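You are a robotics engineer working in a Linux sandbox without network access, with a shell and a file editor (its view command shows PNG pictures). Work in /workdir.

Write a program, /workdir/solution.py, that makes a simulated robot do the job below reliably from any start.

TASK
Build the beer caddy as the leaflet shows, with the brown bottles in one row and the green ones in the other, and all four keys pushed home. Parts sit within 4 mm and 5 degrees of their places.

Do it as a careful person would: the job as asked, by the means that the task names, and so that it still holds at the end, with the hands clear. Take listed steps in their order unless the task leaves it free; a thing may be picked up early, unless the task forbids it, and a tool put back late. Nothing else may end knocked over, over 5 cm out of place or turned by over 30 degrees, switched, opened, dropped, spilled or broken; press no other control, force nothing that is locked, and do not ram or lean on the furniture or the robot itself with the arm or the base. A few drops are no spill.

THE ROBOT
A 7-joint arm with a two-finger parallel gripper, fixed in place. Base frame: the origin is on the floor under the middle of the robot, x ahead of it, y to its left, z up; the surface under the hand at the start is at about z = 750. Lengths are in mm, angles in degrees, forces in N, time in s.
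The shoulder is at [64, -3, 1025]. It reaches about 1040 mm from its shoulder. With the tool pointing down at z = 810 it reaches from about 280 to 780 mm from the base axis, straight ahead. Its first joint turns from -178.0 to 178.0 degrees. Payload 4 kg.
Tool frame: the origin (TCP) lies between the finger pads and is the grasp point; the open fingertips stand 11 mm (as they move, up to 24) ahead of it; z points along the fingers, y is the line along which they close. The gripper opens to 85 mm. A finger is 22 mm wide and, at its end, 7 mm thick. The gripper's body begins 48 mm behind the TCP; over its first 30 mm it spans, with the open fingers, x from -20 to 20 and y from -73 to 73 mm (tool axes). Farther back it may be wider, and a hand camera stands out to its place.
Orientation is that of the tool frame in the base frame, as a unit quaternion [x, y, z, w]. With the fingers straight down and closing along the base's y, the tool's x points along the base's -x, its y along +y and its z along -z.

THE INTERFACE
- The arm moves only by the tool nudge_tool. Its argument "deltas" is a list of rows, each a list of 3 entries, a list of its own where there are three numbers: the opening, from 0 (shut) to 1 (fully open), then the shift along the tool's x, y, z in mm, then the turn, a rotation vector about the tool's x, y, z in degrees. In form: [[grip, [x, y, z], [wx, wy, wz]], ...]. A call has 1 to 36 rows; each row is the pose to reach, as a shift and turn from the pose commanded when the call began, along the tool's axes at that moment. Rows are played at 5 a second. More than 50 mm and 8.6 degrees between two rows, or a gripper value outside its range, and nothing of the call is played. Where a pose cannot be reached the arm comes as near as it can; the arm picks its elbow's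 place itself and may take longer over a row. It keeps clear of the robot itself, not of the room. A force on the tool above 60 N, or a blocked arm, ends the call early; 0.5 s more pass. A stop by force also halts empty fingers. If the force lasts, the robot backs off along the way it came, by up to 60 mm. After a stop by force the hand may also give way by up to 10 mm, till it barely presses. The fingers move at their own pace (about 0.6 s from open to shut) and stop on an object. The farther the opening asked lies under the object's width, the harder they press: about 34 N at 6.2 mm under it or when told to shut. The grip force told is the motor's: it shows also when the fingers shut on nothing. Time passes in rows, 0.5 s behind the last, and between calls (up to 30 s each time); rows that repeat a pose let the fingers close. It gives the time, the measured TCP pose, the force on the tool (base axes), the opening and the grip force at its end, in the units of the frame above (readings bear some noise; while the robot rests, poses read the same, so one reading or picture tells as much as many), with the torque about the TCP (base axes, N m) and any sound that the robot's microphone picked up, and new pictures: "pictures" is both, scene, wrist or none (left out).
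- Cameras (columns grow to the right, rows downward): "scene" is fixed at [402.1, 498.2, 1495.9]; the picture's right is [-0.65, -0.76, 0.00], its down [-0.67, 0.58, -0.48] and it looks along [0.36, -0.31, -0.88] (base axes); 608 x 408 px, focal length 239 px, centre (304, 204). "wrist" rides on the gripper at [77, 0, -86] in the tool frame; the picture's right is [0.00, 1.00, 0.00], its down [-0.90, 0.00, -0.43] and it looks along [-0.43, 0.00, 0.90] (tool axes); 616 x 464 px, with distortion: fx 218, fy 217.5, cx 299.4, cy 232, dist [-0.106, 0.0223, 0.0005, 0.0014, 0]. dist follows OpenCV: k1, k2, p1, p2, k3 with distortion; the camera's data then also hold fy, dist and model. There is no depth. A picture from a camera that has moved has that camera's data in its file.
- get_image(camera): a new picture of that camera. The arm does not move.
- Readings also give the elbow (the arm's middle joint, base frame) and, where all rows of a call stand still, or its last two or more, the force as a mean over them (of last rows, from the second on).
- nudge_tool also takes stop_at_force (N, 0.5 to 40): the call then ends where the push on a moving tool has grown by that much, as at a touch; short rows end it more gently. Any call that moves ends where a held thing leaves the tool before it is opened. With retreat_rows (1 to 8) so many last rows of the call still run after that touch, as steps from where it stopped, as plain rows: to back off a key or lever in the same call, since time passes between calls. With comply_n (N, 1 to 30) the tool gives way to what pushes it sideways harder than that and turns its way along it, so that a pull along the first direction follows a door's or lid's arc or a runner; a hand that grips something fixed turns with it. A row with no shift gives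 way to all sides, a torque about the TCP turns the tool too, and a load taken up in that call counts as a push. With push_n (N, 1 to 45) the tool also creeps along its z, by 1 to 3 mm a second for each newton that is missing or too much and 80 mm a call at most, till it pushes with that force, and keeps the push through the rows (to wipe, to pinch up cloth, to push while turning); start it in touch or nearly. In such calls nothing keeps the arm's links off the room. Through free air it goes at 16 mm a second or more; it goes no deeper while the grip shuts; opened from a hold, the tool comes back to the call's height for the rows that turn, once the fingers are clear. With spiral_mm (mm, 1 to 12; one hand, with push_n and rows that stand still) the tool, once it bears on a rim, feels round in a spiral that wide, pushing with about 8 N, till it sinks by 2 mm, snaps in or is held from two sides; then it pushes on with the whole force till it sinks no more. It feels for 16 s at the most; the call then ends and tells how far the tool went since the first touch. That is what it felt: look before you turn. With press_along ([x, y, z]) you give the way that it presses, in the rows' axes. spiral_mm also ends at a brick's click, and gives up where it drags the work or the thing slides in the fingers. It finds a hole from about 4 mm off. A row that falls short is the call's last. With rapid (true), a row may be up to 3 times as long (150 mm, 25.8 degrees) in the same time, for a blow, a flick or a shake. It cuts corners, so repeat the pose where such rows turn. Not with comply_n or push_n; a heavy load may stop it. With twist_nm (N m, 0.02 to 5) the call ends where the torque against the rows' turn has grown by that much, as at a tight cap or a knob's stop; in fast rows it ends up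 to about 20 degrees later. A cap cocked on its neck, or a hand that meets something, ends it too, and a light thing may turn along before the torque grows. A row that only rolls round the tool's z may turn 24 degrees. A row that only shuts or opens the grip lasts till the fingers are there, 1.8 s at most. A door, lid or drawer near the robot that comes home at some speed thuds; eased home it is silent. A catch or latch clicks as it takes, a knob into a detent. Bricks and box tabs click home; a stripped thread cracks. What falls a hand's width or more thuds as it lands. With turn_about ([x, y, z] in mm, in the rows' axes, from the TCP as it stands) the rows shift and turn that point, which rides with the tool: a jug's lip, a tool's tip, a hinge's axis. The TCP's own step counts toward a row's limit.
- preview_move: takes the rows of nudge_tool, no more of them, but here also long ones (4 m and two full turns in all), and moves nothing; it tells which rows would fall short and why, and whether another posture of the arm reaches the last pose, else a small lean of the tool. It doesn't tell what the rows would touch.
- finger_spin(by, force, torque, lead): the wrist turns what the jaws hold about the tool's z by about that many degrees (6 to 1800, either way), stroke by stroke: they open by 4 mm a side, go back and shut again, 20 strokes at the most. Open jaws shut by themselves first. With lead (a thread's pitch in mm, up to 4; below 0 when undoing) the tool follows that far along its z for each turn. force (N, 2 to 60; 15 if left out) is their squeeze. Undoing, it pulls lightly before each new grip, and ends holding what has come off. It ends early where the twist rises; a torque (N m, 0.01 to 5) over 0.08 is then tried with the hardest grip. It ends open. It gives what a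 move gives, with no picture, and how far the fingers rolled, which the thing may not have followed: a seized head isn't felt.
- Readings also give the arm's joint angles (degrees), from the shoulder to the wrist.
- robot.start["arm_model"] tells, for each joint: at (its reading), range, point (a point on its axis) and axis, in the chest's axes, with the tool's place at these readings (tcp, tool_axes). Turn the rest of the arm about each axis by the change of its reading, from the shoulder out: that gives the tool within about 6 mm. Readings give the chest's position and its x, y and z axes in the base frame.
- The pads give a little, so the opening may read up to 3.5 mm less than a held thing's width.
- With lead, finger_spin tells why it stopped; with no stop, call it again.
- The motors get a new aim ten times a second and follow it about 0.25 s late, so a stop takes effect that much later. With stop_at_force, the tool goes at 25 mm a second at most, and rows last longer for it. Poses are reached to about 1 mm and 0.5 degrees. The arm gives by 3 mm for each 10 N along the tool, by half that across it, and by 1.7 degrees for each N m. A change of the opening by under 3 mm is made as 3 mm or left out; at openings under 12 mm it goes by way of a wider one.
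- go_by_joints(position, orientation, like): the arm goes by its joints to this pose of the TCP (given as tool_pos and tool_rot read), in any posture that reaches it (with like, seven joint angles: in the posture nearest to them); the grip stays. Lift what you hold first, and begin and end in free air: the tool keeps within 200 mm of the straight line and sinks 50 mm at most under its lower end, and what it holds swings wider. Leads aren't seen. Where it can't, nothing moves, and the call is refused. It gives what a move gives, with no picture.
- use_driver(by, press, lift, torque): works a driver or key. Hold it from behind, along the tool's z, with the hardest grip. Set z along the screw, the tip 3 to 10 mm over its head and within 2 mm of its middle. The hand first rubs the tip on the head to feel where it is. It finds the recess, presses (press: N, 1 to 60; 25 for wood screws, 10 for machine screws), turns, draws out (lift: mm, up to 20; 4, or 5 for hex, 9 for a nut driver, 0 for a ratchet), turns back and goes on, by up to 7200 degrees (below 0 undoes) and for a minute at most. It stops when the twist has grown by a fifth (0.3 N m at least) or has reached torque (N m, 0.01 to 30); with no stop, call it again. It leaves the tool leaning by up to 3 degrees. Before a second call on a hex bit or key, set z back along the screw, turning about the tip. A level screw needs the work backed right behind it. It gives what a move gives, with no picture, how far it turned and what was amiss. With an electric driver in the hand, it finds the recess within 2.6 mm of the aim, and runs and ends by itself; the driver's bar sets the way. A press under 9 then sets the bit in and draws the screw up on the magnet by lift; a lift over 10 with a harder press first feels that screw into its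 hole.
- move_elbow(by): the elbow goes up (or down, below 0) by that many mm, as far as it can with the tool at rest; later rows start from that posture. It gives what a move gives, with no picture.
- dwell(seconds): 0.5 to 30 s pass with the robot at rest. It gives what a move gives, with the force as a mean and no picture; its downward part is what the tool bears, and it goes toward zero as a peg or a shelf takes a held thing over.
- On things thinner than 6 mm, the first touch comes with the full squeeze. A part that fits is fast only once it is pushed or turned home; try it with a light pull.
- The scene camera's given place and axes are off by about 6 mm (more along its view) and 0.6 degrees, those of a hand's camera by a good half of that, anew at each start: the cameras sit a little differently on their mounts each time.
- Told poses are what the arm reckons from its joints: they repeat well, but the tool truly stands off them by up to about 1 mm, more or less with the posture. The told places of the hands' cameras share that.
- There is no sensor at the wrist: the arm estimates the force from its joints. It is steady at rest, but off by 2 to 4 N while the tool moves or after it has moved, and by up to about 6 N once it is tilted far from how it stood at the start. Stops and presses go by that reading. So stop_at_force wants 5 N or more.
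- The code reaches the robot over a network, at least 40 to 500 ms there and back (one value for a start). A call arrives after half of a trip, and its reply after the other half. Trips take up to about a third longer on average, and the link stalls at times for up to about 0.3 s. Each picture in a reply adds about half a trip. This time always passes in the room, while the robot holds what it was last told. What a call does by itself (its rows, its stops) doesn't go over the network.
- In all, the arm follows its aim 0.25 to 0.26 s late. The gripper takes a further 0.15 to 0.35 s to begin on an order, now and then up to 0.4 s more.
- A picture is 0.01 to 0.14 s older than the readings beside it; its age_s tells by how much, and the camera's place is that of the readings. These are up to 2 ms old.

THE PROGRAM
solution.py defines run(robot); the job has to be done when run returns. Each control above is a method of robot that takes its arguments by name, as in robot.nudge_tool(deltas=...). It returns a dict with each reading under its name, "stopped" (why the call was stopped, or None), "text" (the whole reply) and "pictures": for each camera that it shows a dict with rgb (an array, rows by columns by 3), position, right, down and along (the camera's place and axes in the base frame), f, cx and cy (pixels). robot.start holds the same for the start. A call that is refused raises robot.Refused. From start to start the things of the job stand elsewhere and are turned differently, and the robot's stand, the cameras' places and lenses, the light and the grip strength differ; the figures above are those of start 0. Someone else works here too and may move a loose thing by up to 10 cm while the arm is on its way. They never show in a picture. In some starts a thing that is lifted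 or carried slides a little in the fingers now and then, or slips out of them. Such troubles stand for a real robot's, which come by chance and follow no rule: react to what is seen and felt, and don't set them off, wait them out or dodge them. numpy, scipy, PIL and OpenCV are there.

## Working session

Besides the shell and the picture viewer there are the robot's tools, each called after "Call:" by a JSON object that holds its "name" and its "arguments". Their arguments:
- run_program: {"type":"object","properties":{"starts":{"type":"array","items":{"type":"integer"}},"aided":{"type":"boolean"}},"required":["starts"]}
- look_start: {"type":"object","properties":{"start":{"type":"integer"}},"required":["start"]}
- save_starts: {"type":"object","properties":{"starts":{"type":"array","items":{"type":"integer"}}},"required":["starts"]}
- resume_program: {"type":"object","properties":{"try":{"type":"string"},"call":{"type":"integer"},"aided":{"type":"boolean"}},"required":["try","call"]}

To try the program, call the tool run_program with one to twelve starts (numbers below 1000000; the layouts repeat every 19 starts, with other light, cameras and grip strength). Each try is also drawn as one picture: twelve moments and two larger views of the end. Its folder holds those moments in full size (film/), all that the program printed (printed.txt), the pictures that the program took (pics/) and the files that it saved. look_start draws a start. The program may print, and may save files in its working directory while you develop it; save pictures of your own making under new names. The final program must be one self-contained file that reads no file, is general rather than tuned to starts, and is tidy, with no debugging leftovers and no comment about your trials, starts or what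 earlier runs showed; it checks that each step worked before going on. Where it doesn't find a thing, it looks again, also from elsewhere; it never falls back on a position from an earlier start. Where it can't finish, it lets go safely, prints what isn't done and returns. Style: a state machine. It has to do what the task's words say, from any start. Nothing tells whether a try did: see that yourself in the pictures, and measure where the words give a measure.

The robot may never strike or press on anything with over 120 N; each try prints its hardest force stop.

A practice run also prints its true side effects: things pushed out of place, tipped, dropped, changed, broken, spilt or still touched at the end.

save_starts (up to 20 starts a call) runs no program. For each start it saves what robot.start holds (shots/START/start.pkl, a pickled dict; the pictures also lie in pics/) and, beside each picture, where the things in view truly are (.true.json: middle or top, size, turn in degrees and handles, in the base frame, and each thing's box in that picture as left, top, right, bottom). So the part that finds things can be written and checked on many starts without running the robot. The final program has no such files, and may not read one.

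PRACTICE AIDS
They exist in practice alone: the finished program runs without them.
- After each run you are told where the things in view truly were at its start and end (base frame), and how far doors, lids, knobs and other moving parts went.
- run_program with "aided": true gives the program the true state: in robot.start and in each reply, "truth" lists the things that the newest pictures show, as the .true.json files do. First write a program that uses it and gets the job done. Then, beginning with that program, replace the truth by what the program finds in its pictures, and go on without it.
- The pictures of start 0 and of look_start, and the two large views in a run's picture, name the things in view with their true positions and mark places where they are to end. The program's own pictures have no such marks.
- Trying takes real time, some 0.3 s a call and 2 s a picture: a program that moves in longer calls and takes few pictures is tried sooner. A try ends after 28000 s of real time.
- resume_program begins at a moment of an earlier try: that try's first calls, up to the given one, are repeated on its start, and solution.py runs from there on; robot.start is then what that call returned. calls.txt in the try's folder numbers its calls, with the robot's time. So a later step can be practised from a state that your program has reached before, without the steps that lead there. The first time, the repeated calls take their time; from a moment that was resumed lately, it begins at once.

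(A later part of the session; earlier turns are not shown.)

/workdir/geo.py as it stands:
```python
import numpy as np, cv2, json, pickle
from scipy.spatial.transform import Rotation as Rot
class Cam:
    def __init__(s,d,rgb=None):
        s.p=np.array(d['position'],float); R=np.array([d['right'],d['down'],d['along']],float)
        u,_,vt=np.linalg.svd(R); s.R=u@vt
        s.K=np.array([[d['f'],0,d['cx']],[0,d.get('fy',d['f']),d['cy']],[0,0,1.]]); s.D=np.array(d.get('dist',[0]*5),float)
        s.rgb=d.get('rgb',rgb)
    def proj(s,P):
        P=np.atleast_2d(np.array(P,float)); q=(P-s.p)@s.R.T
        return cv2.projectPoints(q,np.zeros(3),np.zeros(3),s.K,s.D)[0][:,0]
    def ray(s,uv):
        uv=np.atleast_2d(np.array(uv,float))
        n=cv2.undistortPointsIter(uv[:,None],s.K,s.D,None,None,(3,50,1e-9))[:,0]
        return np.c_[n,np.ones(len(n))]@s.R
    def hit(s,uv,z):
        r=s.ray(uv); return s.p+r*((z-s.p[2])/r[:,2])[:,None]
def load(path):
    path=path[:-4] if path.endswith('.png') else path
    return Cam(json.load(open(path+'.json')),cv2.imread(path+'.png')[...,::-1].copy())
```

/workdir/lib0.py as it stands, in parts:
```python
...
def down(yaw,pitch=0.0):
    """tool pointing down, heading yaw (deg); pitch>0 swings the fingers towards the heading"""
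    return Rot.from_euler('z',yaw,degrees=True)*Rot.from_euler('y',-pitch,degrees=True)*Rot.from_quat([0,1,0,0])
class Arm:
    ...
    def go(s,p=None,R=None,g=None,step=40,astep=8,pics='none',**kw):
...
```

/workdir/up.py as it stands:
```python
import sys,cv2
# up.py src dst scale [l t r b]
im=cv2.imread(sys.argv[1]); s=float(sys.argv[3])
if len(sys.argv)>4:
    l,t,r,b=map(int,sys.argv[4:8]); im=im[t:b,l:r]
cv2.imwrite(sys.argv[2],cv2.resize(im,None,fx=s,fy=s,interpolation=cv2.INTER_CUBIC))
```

View /workdir/v/l003.png

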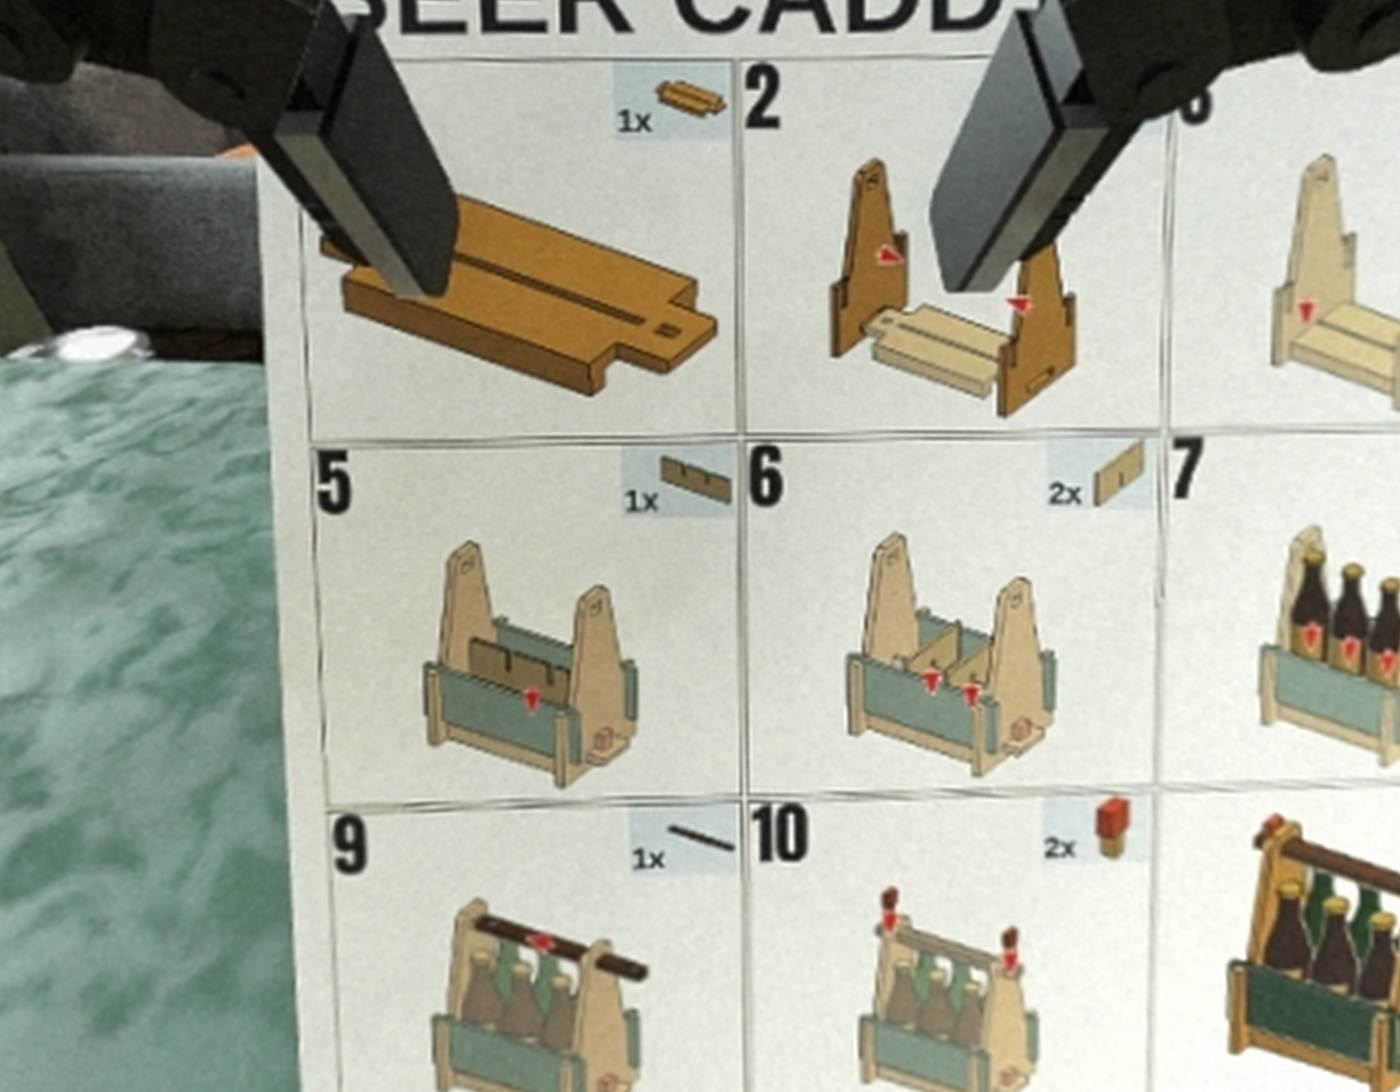

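View /workdir/v/l006.png

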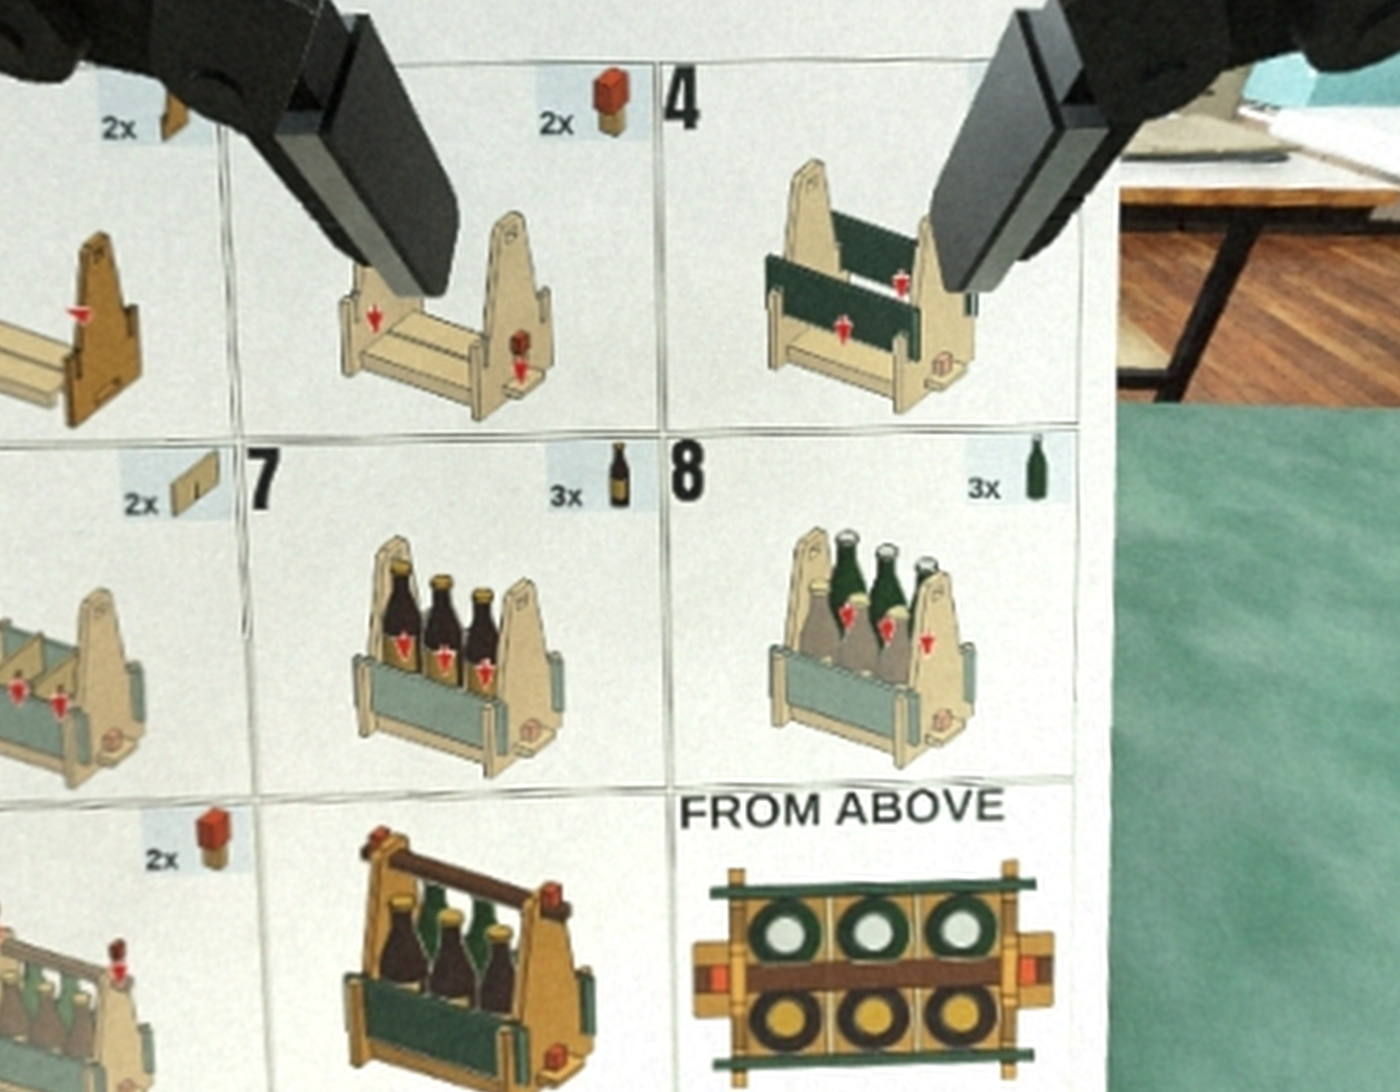

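```bash
cd /workdir; python3 up.py runs/002_start0/pics/012_wrist.png v/a.png 2.3;  python3 up.py runs/002_start0/pics/014_wrist.png v/b.png 2.3; python3 up.py v/l007.png v/c.png 1 300 100 1200 700; ls runs/002_start0/film; python3 -c "
import cv2;print(cv2.imread('/workdir/runs/002_start0/film/00_0s.png').shape)"
```

```text
00_0s.png
01_3s.png
02_3s.png
03_9s.png
04_9s.png
05_14s.png
06_14s.png
07_19s.png
08_19s.png
09_25s.png
10_25s.png
11_25s.png
(400, 640, 3)
```

View /workdir/v/c.png

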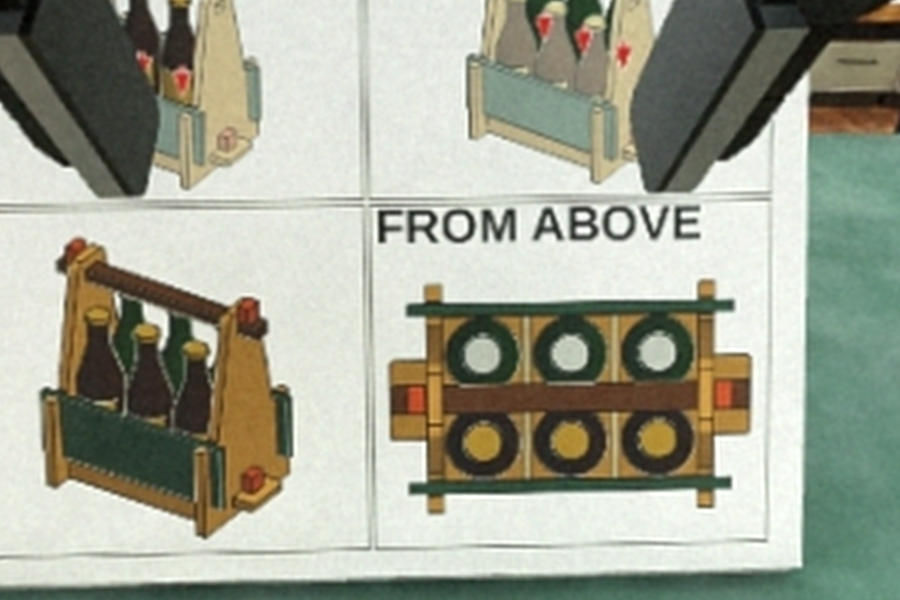

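View /workdir/v/a.png

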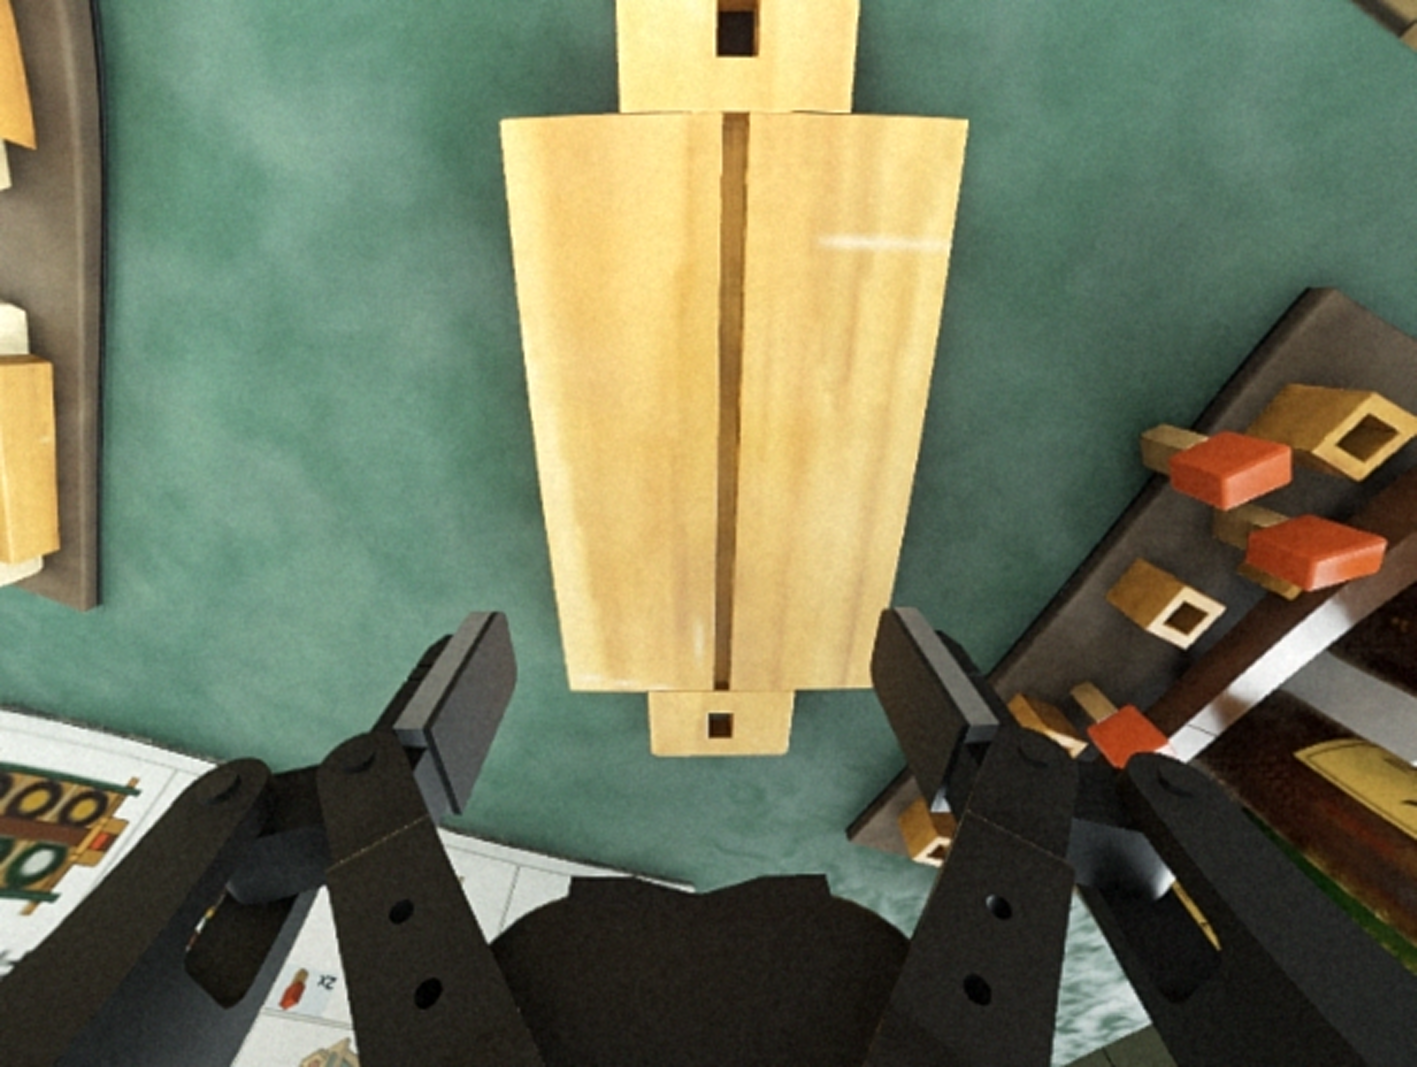

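View /workdir/v/b.png

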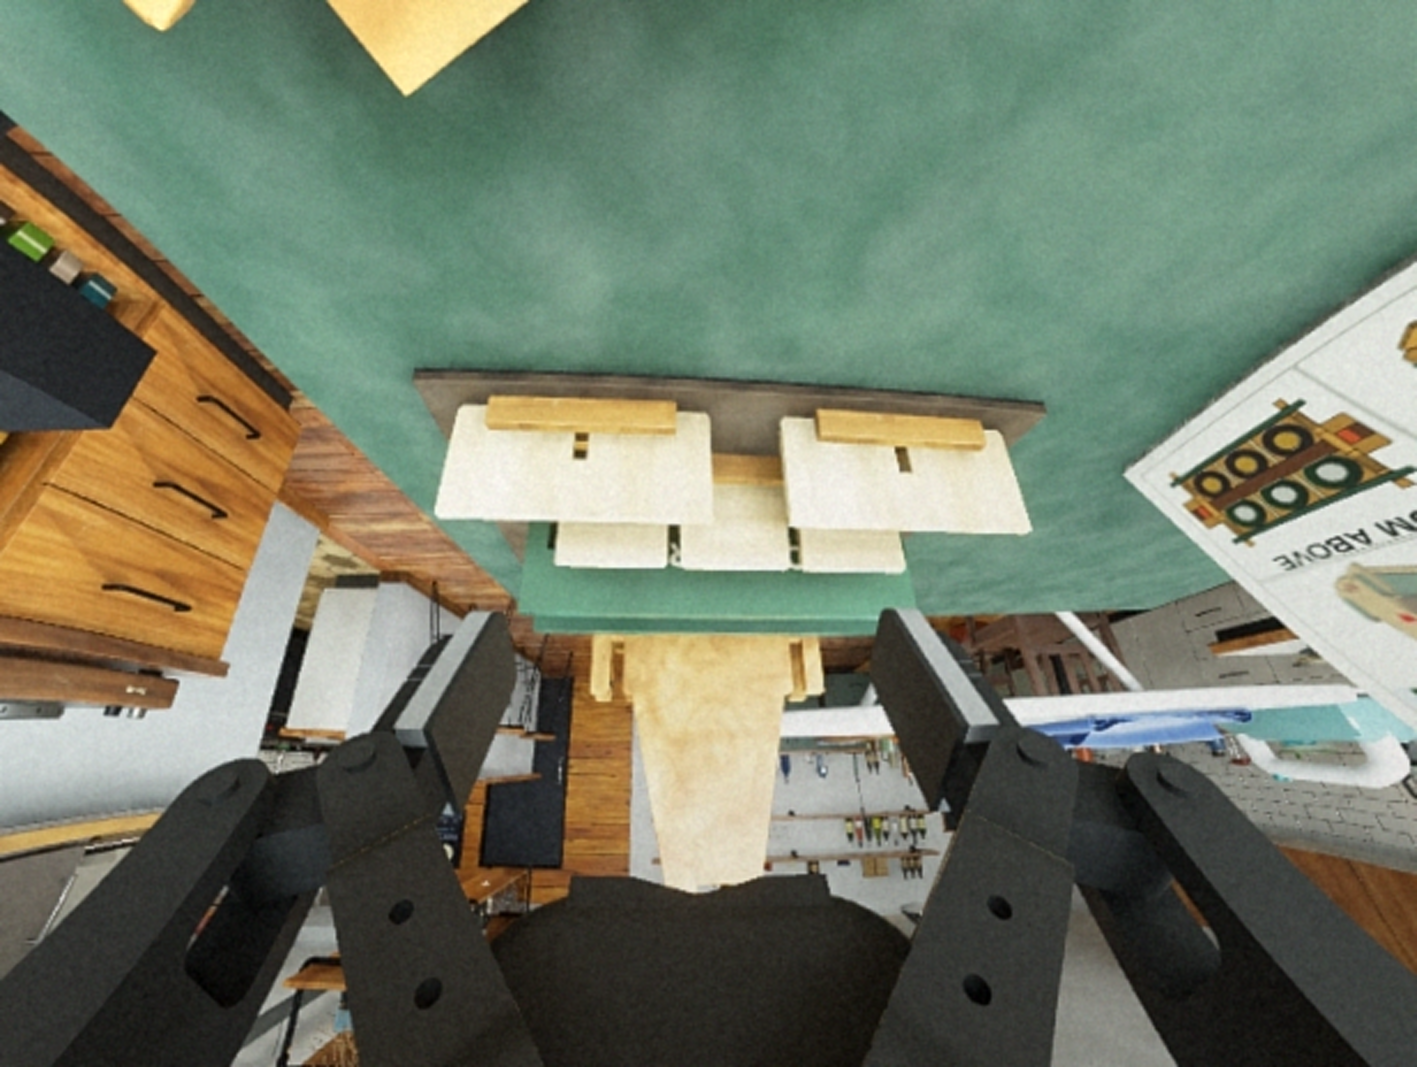

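```bash
cd /workdir; cat >> lib0.py <<'E'
def joints(a,p,R,like=None):
    kw={} if like is None else {'like':like}
    a.last=a.r.go_by_joints(position=list(map(float,p)),orientation=list(R.as_quat()),**kw); a.p=np.array(p,float); a.R=R
    print('J',a.last['tool_pos'],a.last['joint angles'],a.last['time'],a.last['stopped'])
def viewpose(t,dist,yaw,pitch):
    R=down(yaw,pitch); ax=R.apply([-0.43,0,0.903])
    return np.array(t,float)-ax*dist-R.apply([77,0,-86]),R
E
cat > e2.py <<'E'
def run(robot):
    a=Arm(robot)
    s=robot.start['pictures']['scene']
    al,ri=s['along'],s['right']
    z=-ri; p=s['position']+al*300+z*90
    def fr(y): 
        return Rot.from_matrix(np.array([np.cross(y,z),y,z]).T)
    a.go([450,333,1150])
    joints(a,p,fr(al))
    a.go(pics='scene'); a.go(g=0.0,pics='none'); a.go(pics='scene')
    a.go(R=fr(s['down']),pics='scene'); 
    a.go(g=0.3); a.go(pics='scene')
    a.go(g=1); a.go(pics='scene')
    joints(a,[500,131,1150],down(-60),like=[0,20,0,80,0,80,60])
    # floor from all round
    f=np.array([512,131,776.]); u=np.array([np.cos(np.radians(25)),np.sin(np.radians(25)),0])
    for yaw in (-65,-155):
        a.go(*viewpose(f,230,yaw,-10),pics='wrist')
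    a.go(*viewpose(f+u*115,150,-155,-15),pics='wrist')
    a.go(*viewpose(f-u*115,150,-155,-15),pics='wrist')
    a.go(a.p+[0,0,100])
    a.go(*viewpose(f-u*100,260,-10,0))
    a.go(*viewpose(f-u*100,175,-10,30),pics='wrist')
    a.go(a.p+[0,0,100])
    joints(a,[500,131,1000],down(90),like=[0,20,0,80,0,80,-90])
    a.go(*viewpose(f,230,115,-10),pics='wrist')
    a.go(*viewpose(f+u*90,175,115,30),pics='wrist')
    a.go(a.p+[0,0,60])
    k=np.array([439,284,790.])
    a.go(*viewpose(k,165,54,25),pics='wrist')
    a.go(*viewpose(k,165,100,25),pics='wrist')
    a.go(a.p+[0,0,60])
    a.go(*viewpose([430,340,790],165,90,-20),pics='wrist')
    a.go(*viewpose([630,340,790],165,90,-20),pics='wrist')
    a.go(a.p+[0,-100,100])
    a.go([500,0,1150],down(90))
    a.go([528,-500,1150],down(85))
    a.go(*viewpose([528,-338,1000],190,85,25),pics='wrist')
    a.go(*viewpose([528,-344,900],200,85,35),pics='wrist')
    a.go(*viewpose([528,-344,810],200,85,35),pics='wrist')
    a.go(a.p+[0,0,100])
E
cat lib0.py e2.py > solution.py
```

```text
(no output)
```

Call:
{"name": "run_program", "arguments": {"starts": [0]}}

```text
start 0: the program ran to its end; ended at 96 s after 35 calls; force stops 1, the hardest at 75 N; side effects: none; picture: runs/003_start0/film.png
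truly, at the start (base frame, mm): caddy floor middle [512.0, 131.0, 763.0], turned 25.0 degrees; caddy end middle [528.0, -338.0, 892.0], turned -95.0 degrees; caddy side middle [536.0, -250.0, 798.0], turned -5.0 degrees; short divider middle [468.0, -111.0, 788.0], turned -95.0 degrees; caddy end middle [532.0, -294.0, 892.0], turned -95.0 degrees; caddy side middle [540.0, -206.0, 798.0], turned -5.0 degrees; short divider middle [627.0, -125.0, 788.0], turned -95.0 degrees; long divider middle [544.0, -162.0, 790.0], turned -5.0 degrees; caddy handle middle [528.0, 377.0, 778.0], turned 1.0 degrees; wedge key middle [545.0, 341.0, 780.0], turned 67.0 degrees; wedge key middle [439.0, 284.0, 772.0], turned -126.0 degrees; wedge key middle [448.0, 329.0, 780.0], turned 47.0 degrees; wedge key middle [717.0, 402.0, 772.0], turned -33.0 degrees; amber ale bottle middle [447.0, 447.0, 853.0], turned -144.0 degrees; amber ale bottle middle [527.0, 446.0, 853.0], turned -89.0 degrees; amber ale bottle middle [632.0, 448.0, 853.0], turned -89.0 degrees
truly, at the end (base frame, mm): caddy floor middle [512.0, 131.0, 763.0], turned 25.0 degrees; caddy end middle [528.0, -338.0, 892.0], turned -95.0 degrees; caddy side middle [536.0, -250.0, 798.0], turned -5.0 degrees; short divider middle [468.0, -112.0, 788.0], turned -95.0 degrees; caddy end middle [530.0, -295.0, 892.0], turned -95.0 degrees; caddy side middle [540.0, -206.0, 798.0], turned -5.0 degrees; short divider middle [627.0, -126.0, 788.0], turned -95.0 degrees; long divider middle [544.0, -163.0, 790.0], turned -5.0 degrees; caddy handle middle [528.0, 377.0, 778.0], turned 1.0 degrees; wedge key middle [545.0, 341.0, 780.0], turned 67.0 degrees; wedge key middle [439.0, 284.0, 772.0], turned -126.0 degrees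; wedge key middle [448.0, 329.0, 780.0], turned 47.0 degrees; wedge key middle [717.0, 402.0, 772.0], turned -33.0 degrees; amber ale bottle middle [447.0, 447.0, 853.0], turned -145.0 degrees; amber ale bottle middle [634.0, 448.0, 817.0], turned -89.0 degrees; amber ale bottle middle [767.0, 450.0, 778.0], turned -89.0 degrees
, -96.0] w 85.2
at [608.1 137.8 839.3] err [ 0.2 -0.2  0.5] [-0.1 -0.2  0.2] t 70.7 F [-1.0, 1.1, 0.5] [-9.6, 56.6, -20.3, 65.5, -11.4, 71.5, -63.7] w 85.2
at [608.1 137.8 899.3] err [-0.6  0.1 -0.4] [-0.2 -0.2  0.2] t 71.7 F [-1.0, 0.0, -0.5] [-9.2, 52.2, -20.2, 62.7, -12.2, 77.8, -66.1] w 85.2
at [426.6 266.9 849.6] err [ 0.1 -1.1 -0. ] [0.2 0.1 0. ] t 73.9 F [-1.7, 1.1, 1.9] [19.3, 26.0, -12.2, 125.6, -40.4, 7.8, -116.2] w 85.2
at [442.7 263.2 849.6] err [ 0.4 -0.3  0.4] [-0.  -0.3  0.2] t 75.8 F [-1.2, 0.2, 1.4] [2.2, 35.9, -23.4, 107.6, -19.2, 35.3, -85.2] w 85.2
at [442.7 263.2 909.6] err [-0.1 -0.3  0.5] [-0.1 -0.3 -0.1] t 76.8 F [-0.8, -0.7, 0.0] [2.5, 29.1, -22.5, 104.1, -19.3, 44.8, -88.5] w 85.2
at [430.  367.2 847.1] err [-0.3 -0.3 -0.1] [0.1 0.  0.2] t 79.4 F [-2.6, -0.8, -0.7] [58.1, 50.8, 12.8, 68.9, 3.2, 76.1, -139.5] w 85.2
at [630.  367.2 847.1] err [-16.7  -1.    0.2] [ 0.2 -0.   0.3] t 81.8 F [-1.3, -1.5, 0.7] [40.5, 80.3, 14.6, 1.2, 1.5, 110.7, -125.8] w 85.2
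at [630.  267.2 947.1] err [-17.2  -0.2  -1. ] [0.1 0.  0.2] t 84.3 F [-0.5, -2.0, 0.3] [38.3, 56.9, 15.8, 36.8, 4.3, 96.9, -118.1] w 85.2
at [ 500.   -0. 1150.] err [-18.4  -1.4  -1.7] [ 0.2 -0.4  0. ] t 86.7 F [-3.6, -1.8, 1.7] [11.8, 14.6, 17.4, 71.1, -4.6, 94.5, -85.3] w 85.2
at [ 528. -500. 1150.] err [-24.4 111.6  -3.5] [ 0.1 -0.3  1.4] t 91.3 F [-0.2, -0.4, 0.4] [-41.6, 47.9, -0.3, 13.8, -0.2, 118.2, -52.3] w 85.2
at [ 524.5 -378.3 1075.6] err [-26.4 111.4  -2.5] [-0.1 -0.1  1.5] t 92.8 F [-2.7, -0.7, 0.0] [-46.2, 40.4, -8.3, 48.6, -15.3, 105.6, -56.7] w 85.2
at [ 522.6 -405.4  972.3] err [-20.7 113.6  29.7] [-3.  -6.1  2. ] t 94.1 F [-10.7, 9.1, 54.0] [-52.7, 46.5, -10.2, 54.1, -20.3, 97.8, -46.2] w 86.8
STOP time: 95.0
tool_pos: [508.0, -292.3, 1002.2]
tool_rot: [0.682, -0.677, -0.127, -0.245]
ft_force: [-0.8, 4.5, 6.2]
ft_torque: [-0.26, -0.83, 0.14]
gripper_width: 85.2
finger_force: 0.7
joint angles: [-53.5, 44.8, -11.6, 57.1, -20.1, 93.8, -44.1]
elbow: [231.1, -241.1, 1324.0]
joints allow a turn about the tool's z of: [140.0, -260.0]
chest position: [0.1, 0.2, 1024.9]
chest axes: [[1.0, 0.0, 0.0001], [0.0, 1.0, -0.0002], [-0.0001, 0.0002, 1.0]]
stops so far: 1, the hardest at 75 N
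stopped in row 2: the force on the tool passed its limit at 75 N (the readings are from after the stop); the commanded pose is now the measured one
at [ 508.  -292.3 1102.2] err [ 0.5 -3.6 -3.2] [ 0.5  1.4 -0.6] t 96.4 F [-1.8, 2.1, 1.3] [-51.9, 45.4, -10.9, 37.8, -21.9, 111.6, -53.0] w 85.2
```

```bash
cd /workdir; head -24 runs/003_start0/printed.txt | cut -c1-220; ls runs/003_start0/pics/*.png | xargs -n1 basename | tr '\n' ' '; python3 -c "
import cv2,glob,numpy as np
f=sorted(glob.glob('runs/003_start0/pics/*scene.png'))[1:]
ims=[cv2.imread(x) for x in f]
ims=[cv2.resize(i,None,fx=1.25,fy=1.25,interpolation=cv2.INTER_CUBIC) for i in ims]
ims.append(ims[0]*0)
cv2.imwrite('v/a.png',np.vstack([np.hstack(ims[j:j+2]) for j in (0,2,4)]))
"
```

```text
at [ 450.  333. 1150.] err [-0.6 -0.7  0. ] [0.  0.1 0. ] t 1.6 F [-0.1, -1.7, 1.5] [40.6, 29.2, 0.8, 48.4, -0.5, 102.5, 139.9] w 85.2
J [568.9, 472.6, 1231.9] [30.0, 19.5, -10.2, 107.7, 15.6, -37.1, -70.5] 13.0 None
at [ 569.1  472.8 1232.1] err [-0.2 -0.1 -0.1] [-0.4  0.1 -0.1] t 13.8 F [-2.5, -0.2, 0.8] [30.0, 19.5, -10.2, 107.7, 15.6, -37.1, -70.5] w 85.2
at [ 569.1  472.8 1232.1] err [-0.1 -0.1 -0.2] [-0.1 -0.3 -0.1] t 15.4 F [-3.1, -0.2, 2.5] [30.1, 19.7, -10.1, 107.9, 15.4, -37.9, -70.2] w 0.0
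at [ 569.1  472.8 1232.1] err [-0.1  0.  -0.3] [-0.1 -0.3 -0.1] t 16.2 F [-3.1, -0.2, 2.5] [30.1, 19.8, -10.1, 107.9, 15.4, -37.9, -70.2] w 0.0
at [ 569.1  472.8 1232.1] err [ 0.3 -0.4 -0. ] [ 0. -0. -0.] t 19.4 F [-4.1, 0.0, 1.6] [11.3, 23.4, -35.6, 107.1, 7.4, -35.7, -144.2] w 0.0
at [ 569.1  472.8 1232.1] err [ 0.4 -0.5  0.1] [-0.  -0.1 -0.1] t 20.7 F [-4.1, 0.1, 1.6] [11.3, 23.4, -35.6, 107.1, 7.5, -35.7, -144.2] w 25.9
at [ 569.1  472.8 1232.1] err [ 0.4 -0.5  0.1] [-0.  -0.1 -0.1] t 21.4 F [-4.0, 0.0, 1.6] [11.3, 23.4, -35.6, 107.1, 7.5, -35.7, -144.2] w 25.9
at [ 569.1  472.8 1232.1] err [ 0.3 -0.4  0.1] [-0.  -0.1 -0.1] t 23.3 F [-4.0, 0.1, 1.6] [11.3, 23.4, -35.6, 107.1, 7.5, -35.7, -144.2] w 85.2
at [ 569.1  472.8 1232.1] err [ 0.3 -0.4  0.1] [-0.  -0.1 -0.1] t 24.1 F [-4.1, 0.1, 1.6] [11.3, 23.4, -35.6, 107.1, 7.5, -35.7, -144.2] w 85.2
J [499.5, 131.0, 1150.4] [0.7, 22.5, -26.6, 61.5, 9.7, 97.9, 96.0] 37.0 None
at [511.8 131.4 899.6] err [ 0.2 -0.2 -0.4] [-0.1  0.4  0.1] t 38.9 F [-0.6, 1.3, 1.8] [-6.5, 35.0, -25.6, 91.4, 5.2, 58.5, 96.9] w 85.2
at [512.4 131.2 899.6] err [ 0.4 -0.2 -0. ] [ 0.2 -0.2  0.1] t 42.0 F [-1.4, 0.0, 1.9] [15.7, 24.8, 1.3, 105.3, -3.9, 39.9, 13.2] w 85.2
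at [593.7 169.1 820.5] err [-0.8  0.3 -0.4] [-0.2  0.1  0. ] t 43.4 F [0.2, -3.0, 0.8] [16.5, 39.4, 0.4, 97.8, -5.0, 28.2, 12.9] w 85.2
at [385.2  71.9 820.5] err [ 0.2 -0.2  0.6] [-0.1 -0.1 -0.1] t 45.4 F [-2.0, -0.6, 0.5] [0.9, 21.7, -9.5, 139.4, -5.2, 4.6, 20.9] w 85.2
at [385.2  71.9 920.5] err [-0.3  0.   0.8] [-0.1 -0.1  0. ] t 46.6 F [-2.1, 0.2, 2.3] [-1.2, 5.0, -10.4, 130.5, -6.0, 30.1, 20.9] w 85.2
at [387.1  94.8 924.8] err [ 0.2  0.4 -0.4] [-0.2  0.   0.4] t 51.0 F [-0.4, -3.6, 0.6] [-8.8, 16.2, -30.8, 115.1, 10.8, 51.4, 142.6] w 85.2
at [387.4  94.7 839.3] err [-0.8 -0.6  6.6] [ 0.2  2.4 -0.1] t 54.2 F [-3.9, -1.0, 1.1] [21.3, 19.9, -14.3, 145.0, 101.5, 24.2, 37.9] w 85.2
at [387.4  94.7 939.3] err [ 3.8 -0.3  7.3] [ 0.3  2.3 -0.1] t 56.1 F [-4.6, -0.3, 0.9] [-2.1, 1.9, -34.6, 134.0, 41.8, 29.9, 103.6] w 85.2
J [500.2, 131.0, 999.5] [15.6, 22.9, -1.3, 86.3, 0.6, 71.0, -106.9] 67.4 None
at [512.2 130.6 899.6] err [-0.2  0.1 -0.2] [-0.   0.2 -0.1] t 68.8 F [-2.6, -1.2, 1.8] [20.7, 30.3, -2.5, 95.5, 13.7, 54.9, -96.0] w 85.2
at [608.1 137.8 839.3] err [ 0.2 -0.2  0.5] [-0.1 -0.2  0.2] t 70.7 F [-1.0, 1.1, 0.5] [-9.6, 56.6, -20.3, 65.5, -11.4, 71.5, -63.7] w 85.2
at [608.1 137.8 899.3] err [-0.6  0.1 -0.4] [-0.2 -0.2  0.2] t 71.7 F [-1.0, 0.0, -0.5] [-9.2, 52.2, -20.2, 62.7, -12.2, 77.8, -66.1] w 85.2
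at [426.6 266.9 849.6] err [ 0.1 -1.1 -0. ] [0.2 0.1 0. ] t 73.9 F [-1.7, 1.1, 1.9] [19.3, 26.0, -12.2, 125.6, -40.4, 7.8, -116.2] w 85.2
000_scene.png 000_wrist.png 004_scene.png 006_scene.png 007_scene.png 009_scene.png 011_scene.png 014_wrist.png 015_wrist.png 017_wrist.png 018_wrist.png 022_wrist.png 027_wrist.png 028_wrist.png 030_wrist.png 032_wrist.png 034_wrist.png 036_wrist.png 041_wrist.png 043_wrist.png 044_wrist.png 
```

View /workdir/v/a.png

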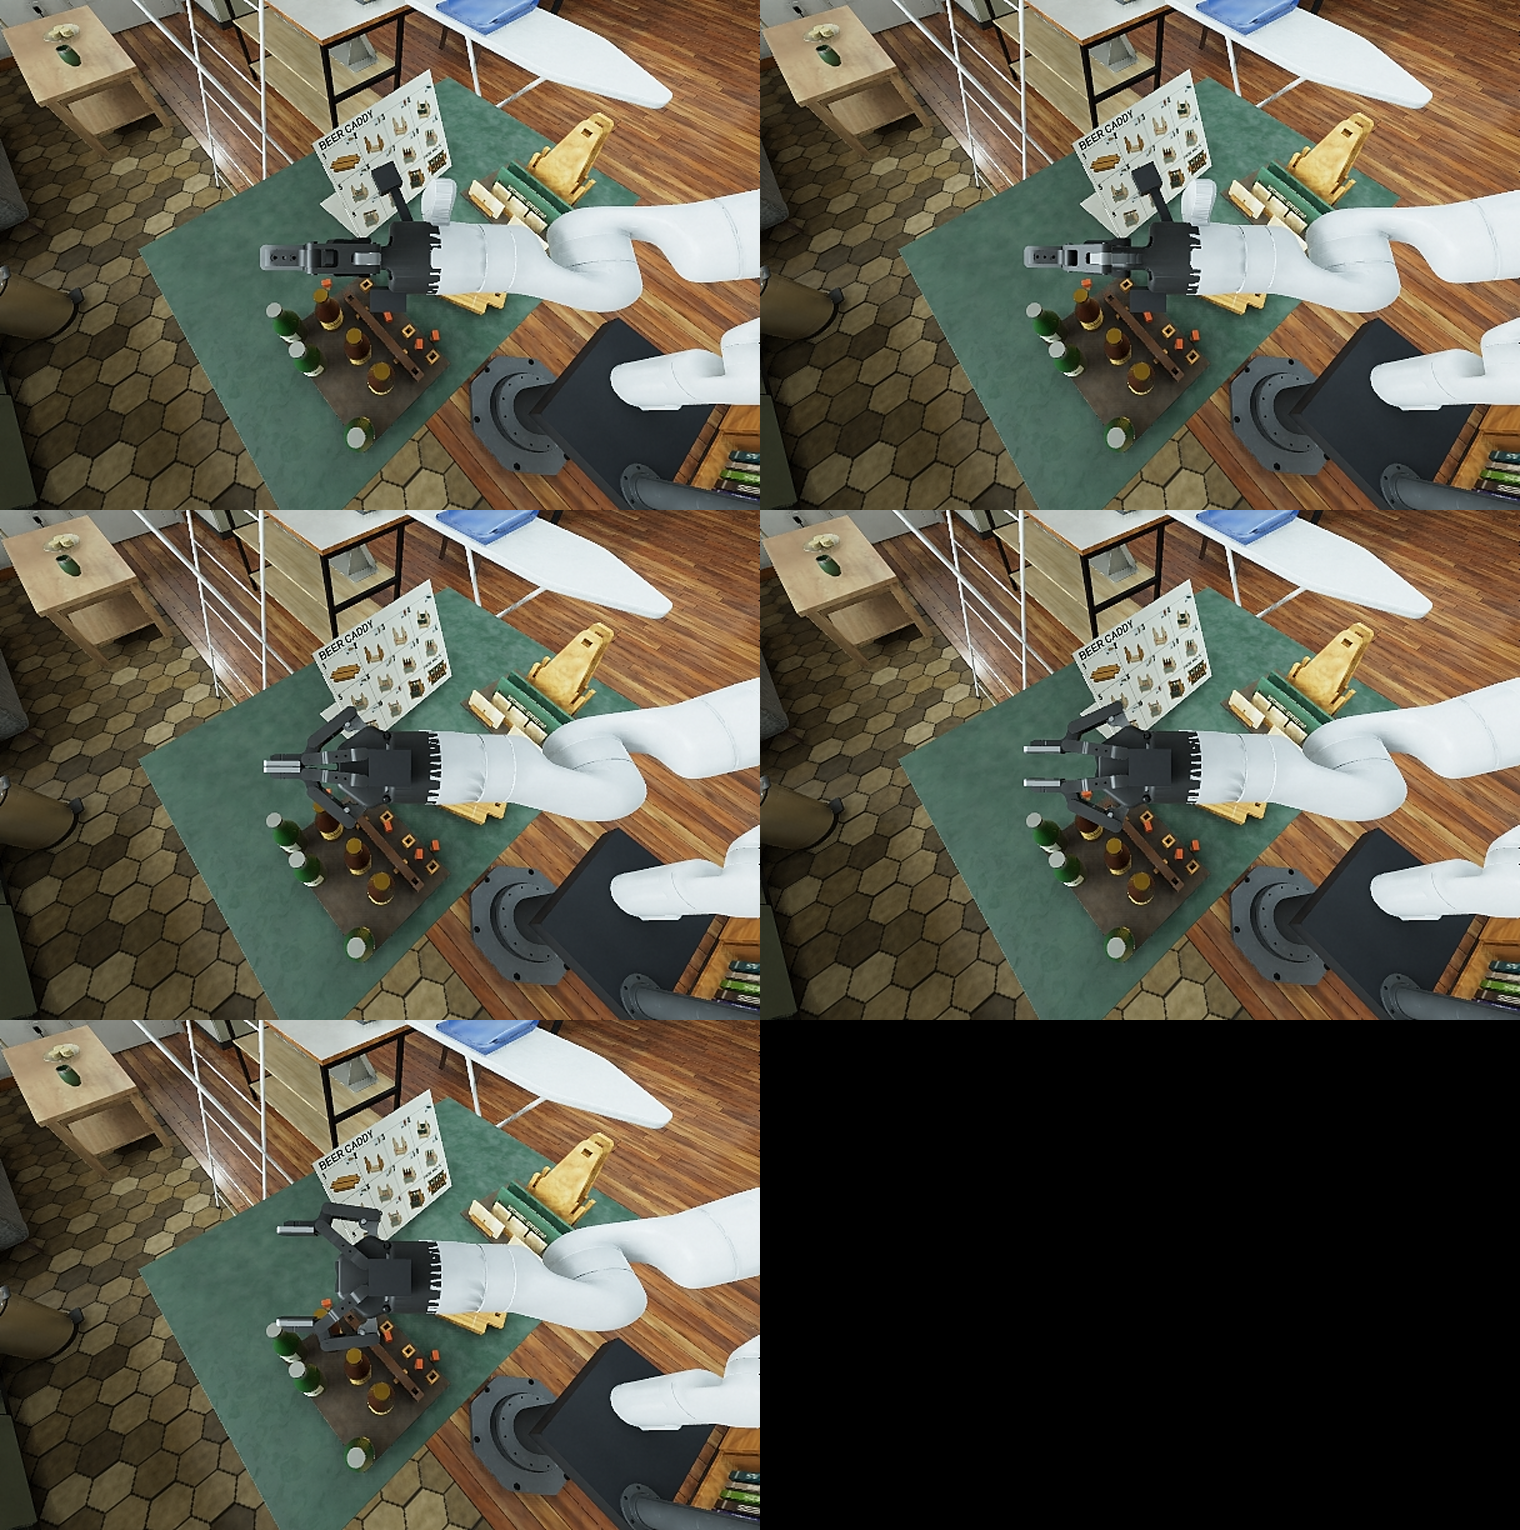

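```bash
cd /workdir; cat >> geo.py <<'E'
def rect(c,o,ex,ey,xr,yr,s=4,grid=10,lab=20):
    """image of the plane o+x*ex+y*ey (x right, y up) with a mm grid"""
    xs=np.arange(xr[0],xr[1],1/s); ys=np.arange(yr[1],yr[0],-1/s)
    X,Y=np.meshgrid(xs,ys); P=np.array(o)+X[...,None]*np.array(ex)+Y[...,None]*np.array(ey)
    q=(P.reshape(-1,3)-c.p)@c.R.T; x=q[:,0]/q[:,2]; y=q[:,1]/q[:,2]; r2=x*x+y*y; D=c.D
    k=1+D[0]*r2+D[1]*r2*r2
    u=c.K[0,0]*(x*k+2*D[2]*x*y+D[3]*(r2+2*x*x))+c.K[0,2]; v=c.K[1,1]*(y*k+D[2]*(r2+2*y*y)+2*D[3]*x*y)+c.K[1,2]
    im=cv2.remap(np.ascontiguousarray(c.rgb[...,::-1]),u.reshape(X.shape).astype('f4'),v.reshape(X.shape).astype('f4'),cv2.INTER_CUBIC)
    if grid:
        ov=im.copy()
        for g in range(int(np.ceil(xr[0]/grid))*grid,int(xr[1])+1,grid):
            a=int(round((g-xr[0])*s)); cv2.line(ov,(a,0),(a,len(ys)),(255,255,0),1)
        for g in range(int(np.ceil(yr[0]/grid))*grid,int(yr[1])+1,grid):
            a=int(round((yr[1]-g)*s)); cv2.line(ov,(0,a),(len(xs),a),(255,255,0),1)
        im=cv2.addWeighted(im,.7,ov,.3,0)
        for g in range(int(np.ceil(xr[0]/lab))*lab,int(xr[1])+1,lab):
            cv2.putText(im,str(g),(int((g-xr[0])*s)+1,12),0,.42,(255,0,255),1)
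        for g in range(int(np.ceil(yr[0]/lab))*lab,int(yr[1])+1,lab):
            cv2.putText(im,str(g),(1,int((yr[1]-g)*s)-1),0,.42,(255,0,255),1)
    return im
E
python3 -c "
from geo import *
import pickle
s=pickle.load(open('shots/0/start.pkl','rb'))['pictures']['scene']
al,ri,dn=s['along'],s['right'],s['down']; z=-ri; p=s['position']+al*300+z*90
ims=[]
c=load('runs/003_start0/pics/006_scene'); c.rgb=(255*(c.rgb/255.)**.6).astype('u1'); ims.append(rect(c,p,z,np.cross(al,z),(-330,40),(-70,115),3))
for n in ['007','011']:
    c=load(f'runs/003_start0/pics/{n}_scene'); c.rgb=(255*(c.rgb/255.)**.6).astype('u1'); ims.append(rect(c,p,z,dn,(-330,40),(-85,85),3))
cv2.imwrite('v/a.png',np.vstack(ims))
"
```

```text
(no output)
```

View /workdir/v/a.png

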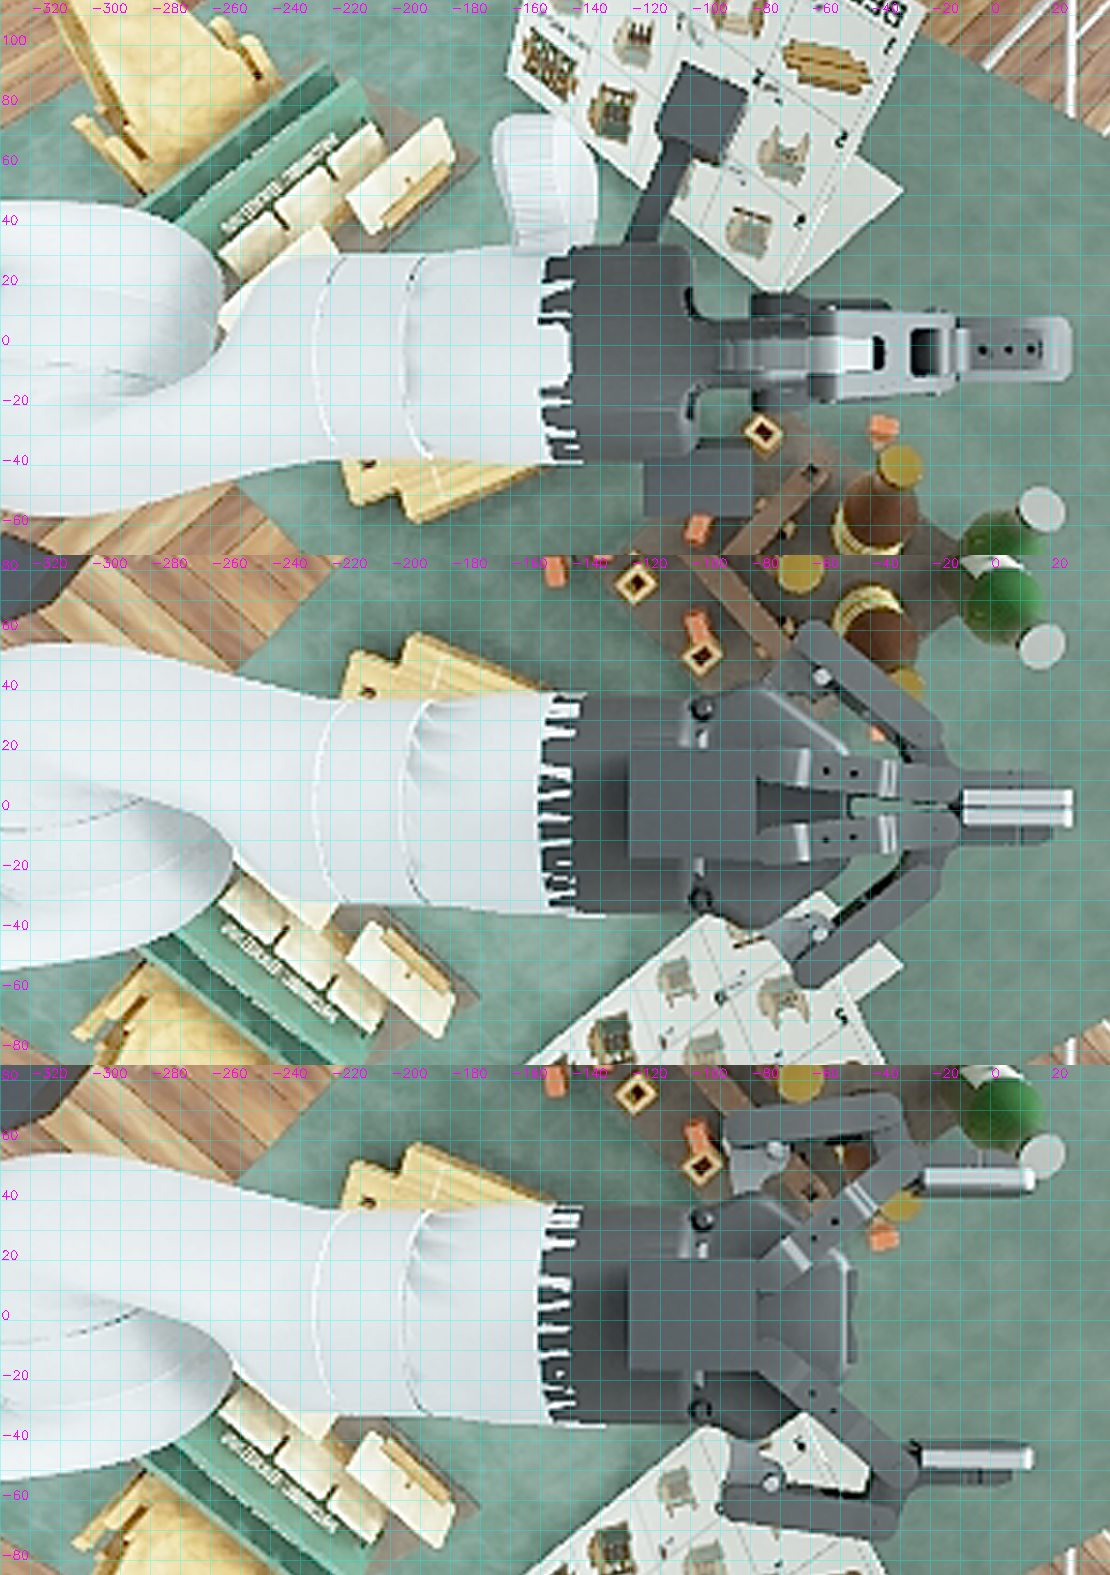

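```bash
cd /workdir; cat > mont.py <<'E'
import sys,cv2,numpy as np
# mont.py out scale cols l,t,r,b files...
out=sys.argv[1]; s=float(sys.argv[2]); cols=int(sys.argv[3]); l,t,r,b=map(int,sys.argv[4].split(','))
ims=[]
for f in sys.argv[5:]:
    im=cv2.resize(cv2.imread(f)[t:b,l:r],None,fx=s,fy=s,interpolation=cv2.INTER_CUBIC if s>1 else cv2.INTER_AREA)
    cv2.putText(im,f.split('/')[-1][:-4],(3,14),0,.5,(255,0,255),1); ims.append(im)
H=max(i.shape[0] for i in ims); W=max(i.shape[1] for i in ims)
ims=[cv2.copyMakeBorder(i,0,H-i.shape[0],0,W-i.shape[1],0) for i in ims]
while len(ims)%cols: ims.append(ims[0]*0)
cv2.imwrite(out,np.vstack([np.hstack(ims[j:j+cols]) for j in range(0,len(ims),cols)]))
E
P=runs/003_start0/pics; python3 mont.py v/a.png 2 2 120,90,490,340 $P/017_wrist.png $P/022_wrist.png $P/028_wrist.png $P/030_wrist.png $P/032_wrist.png $P/034_wrist.png
```

```text
(no output)
```

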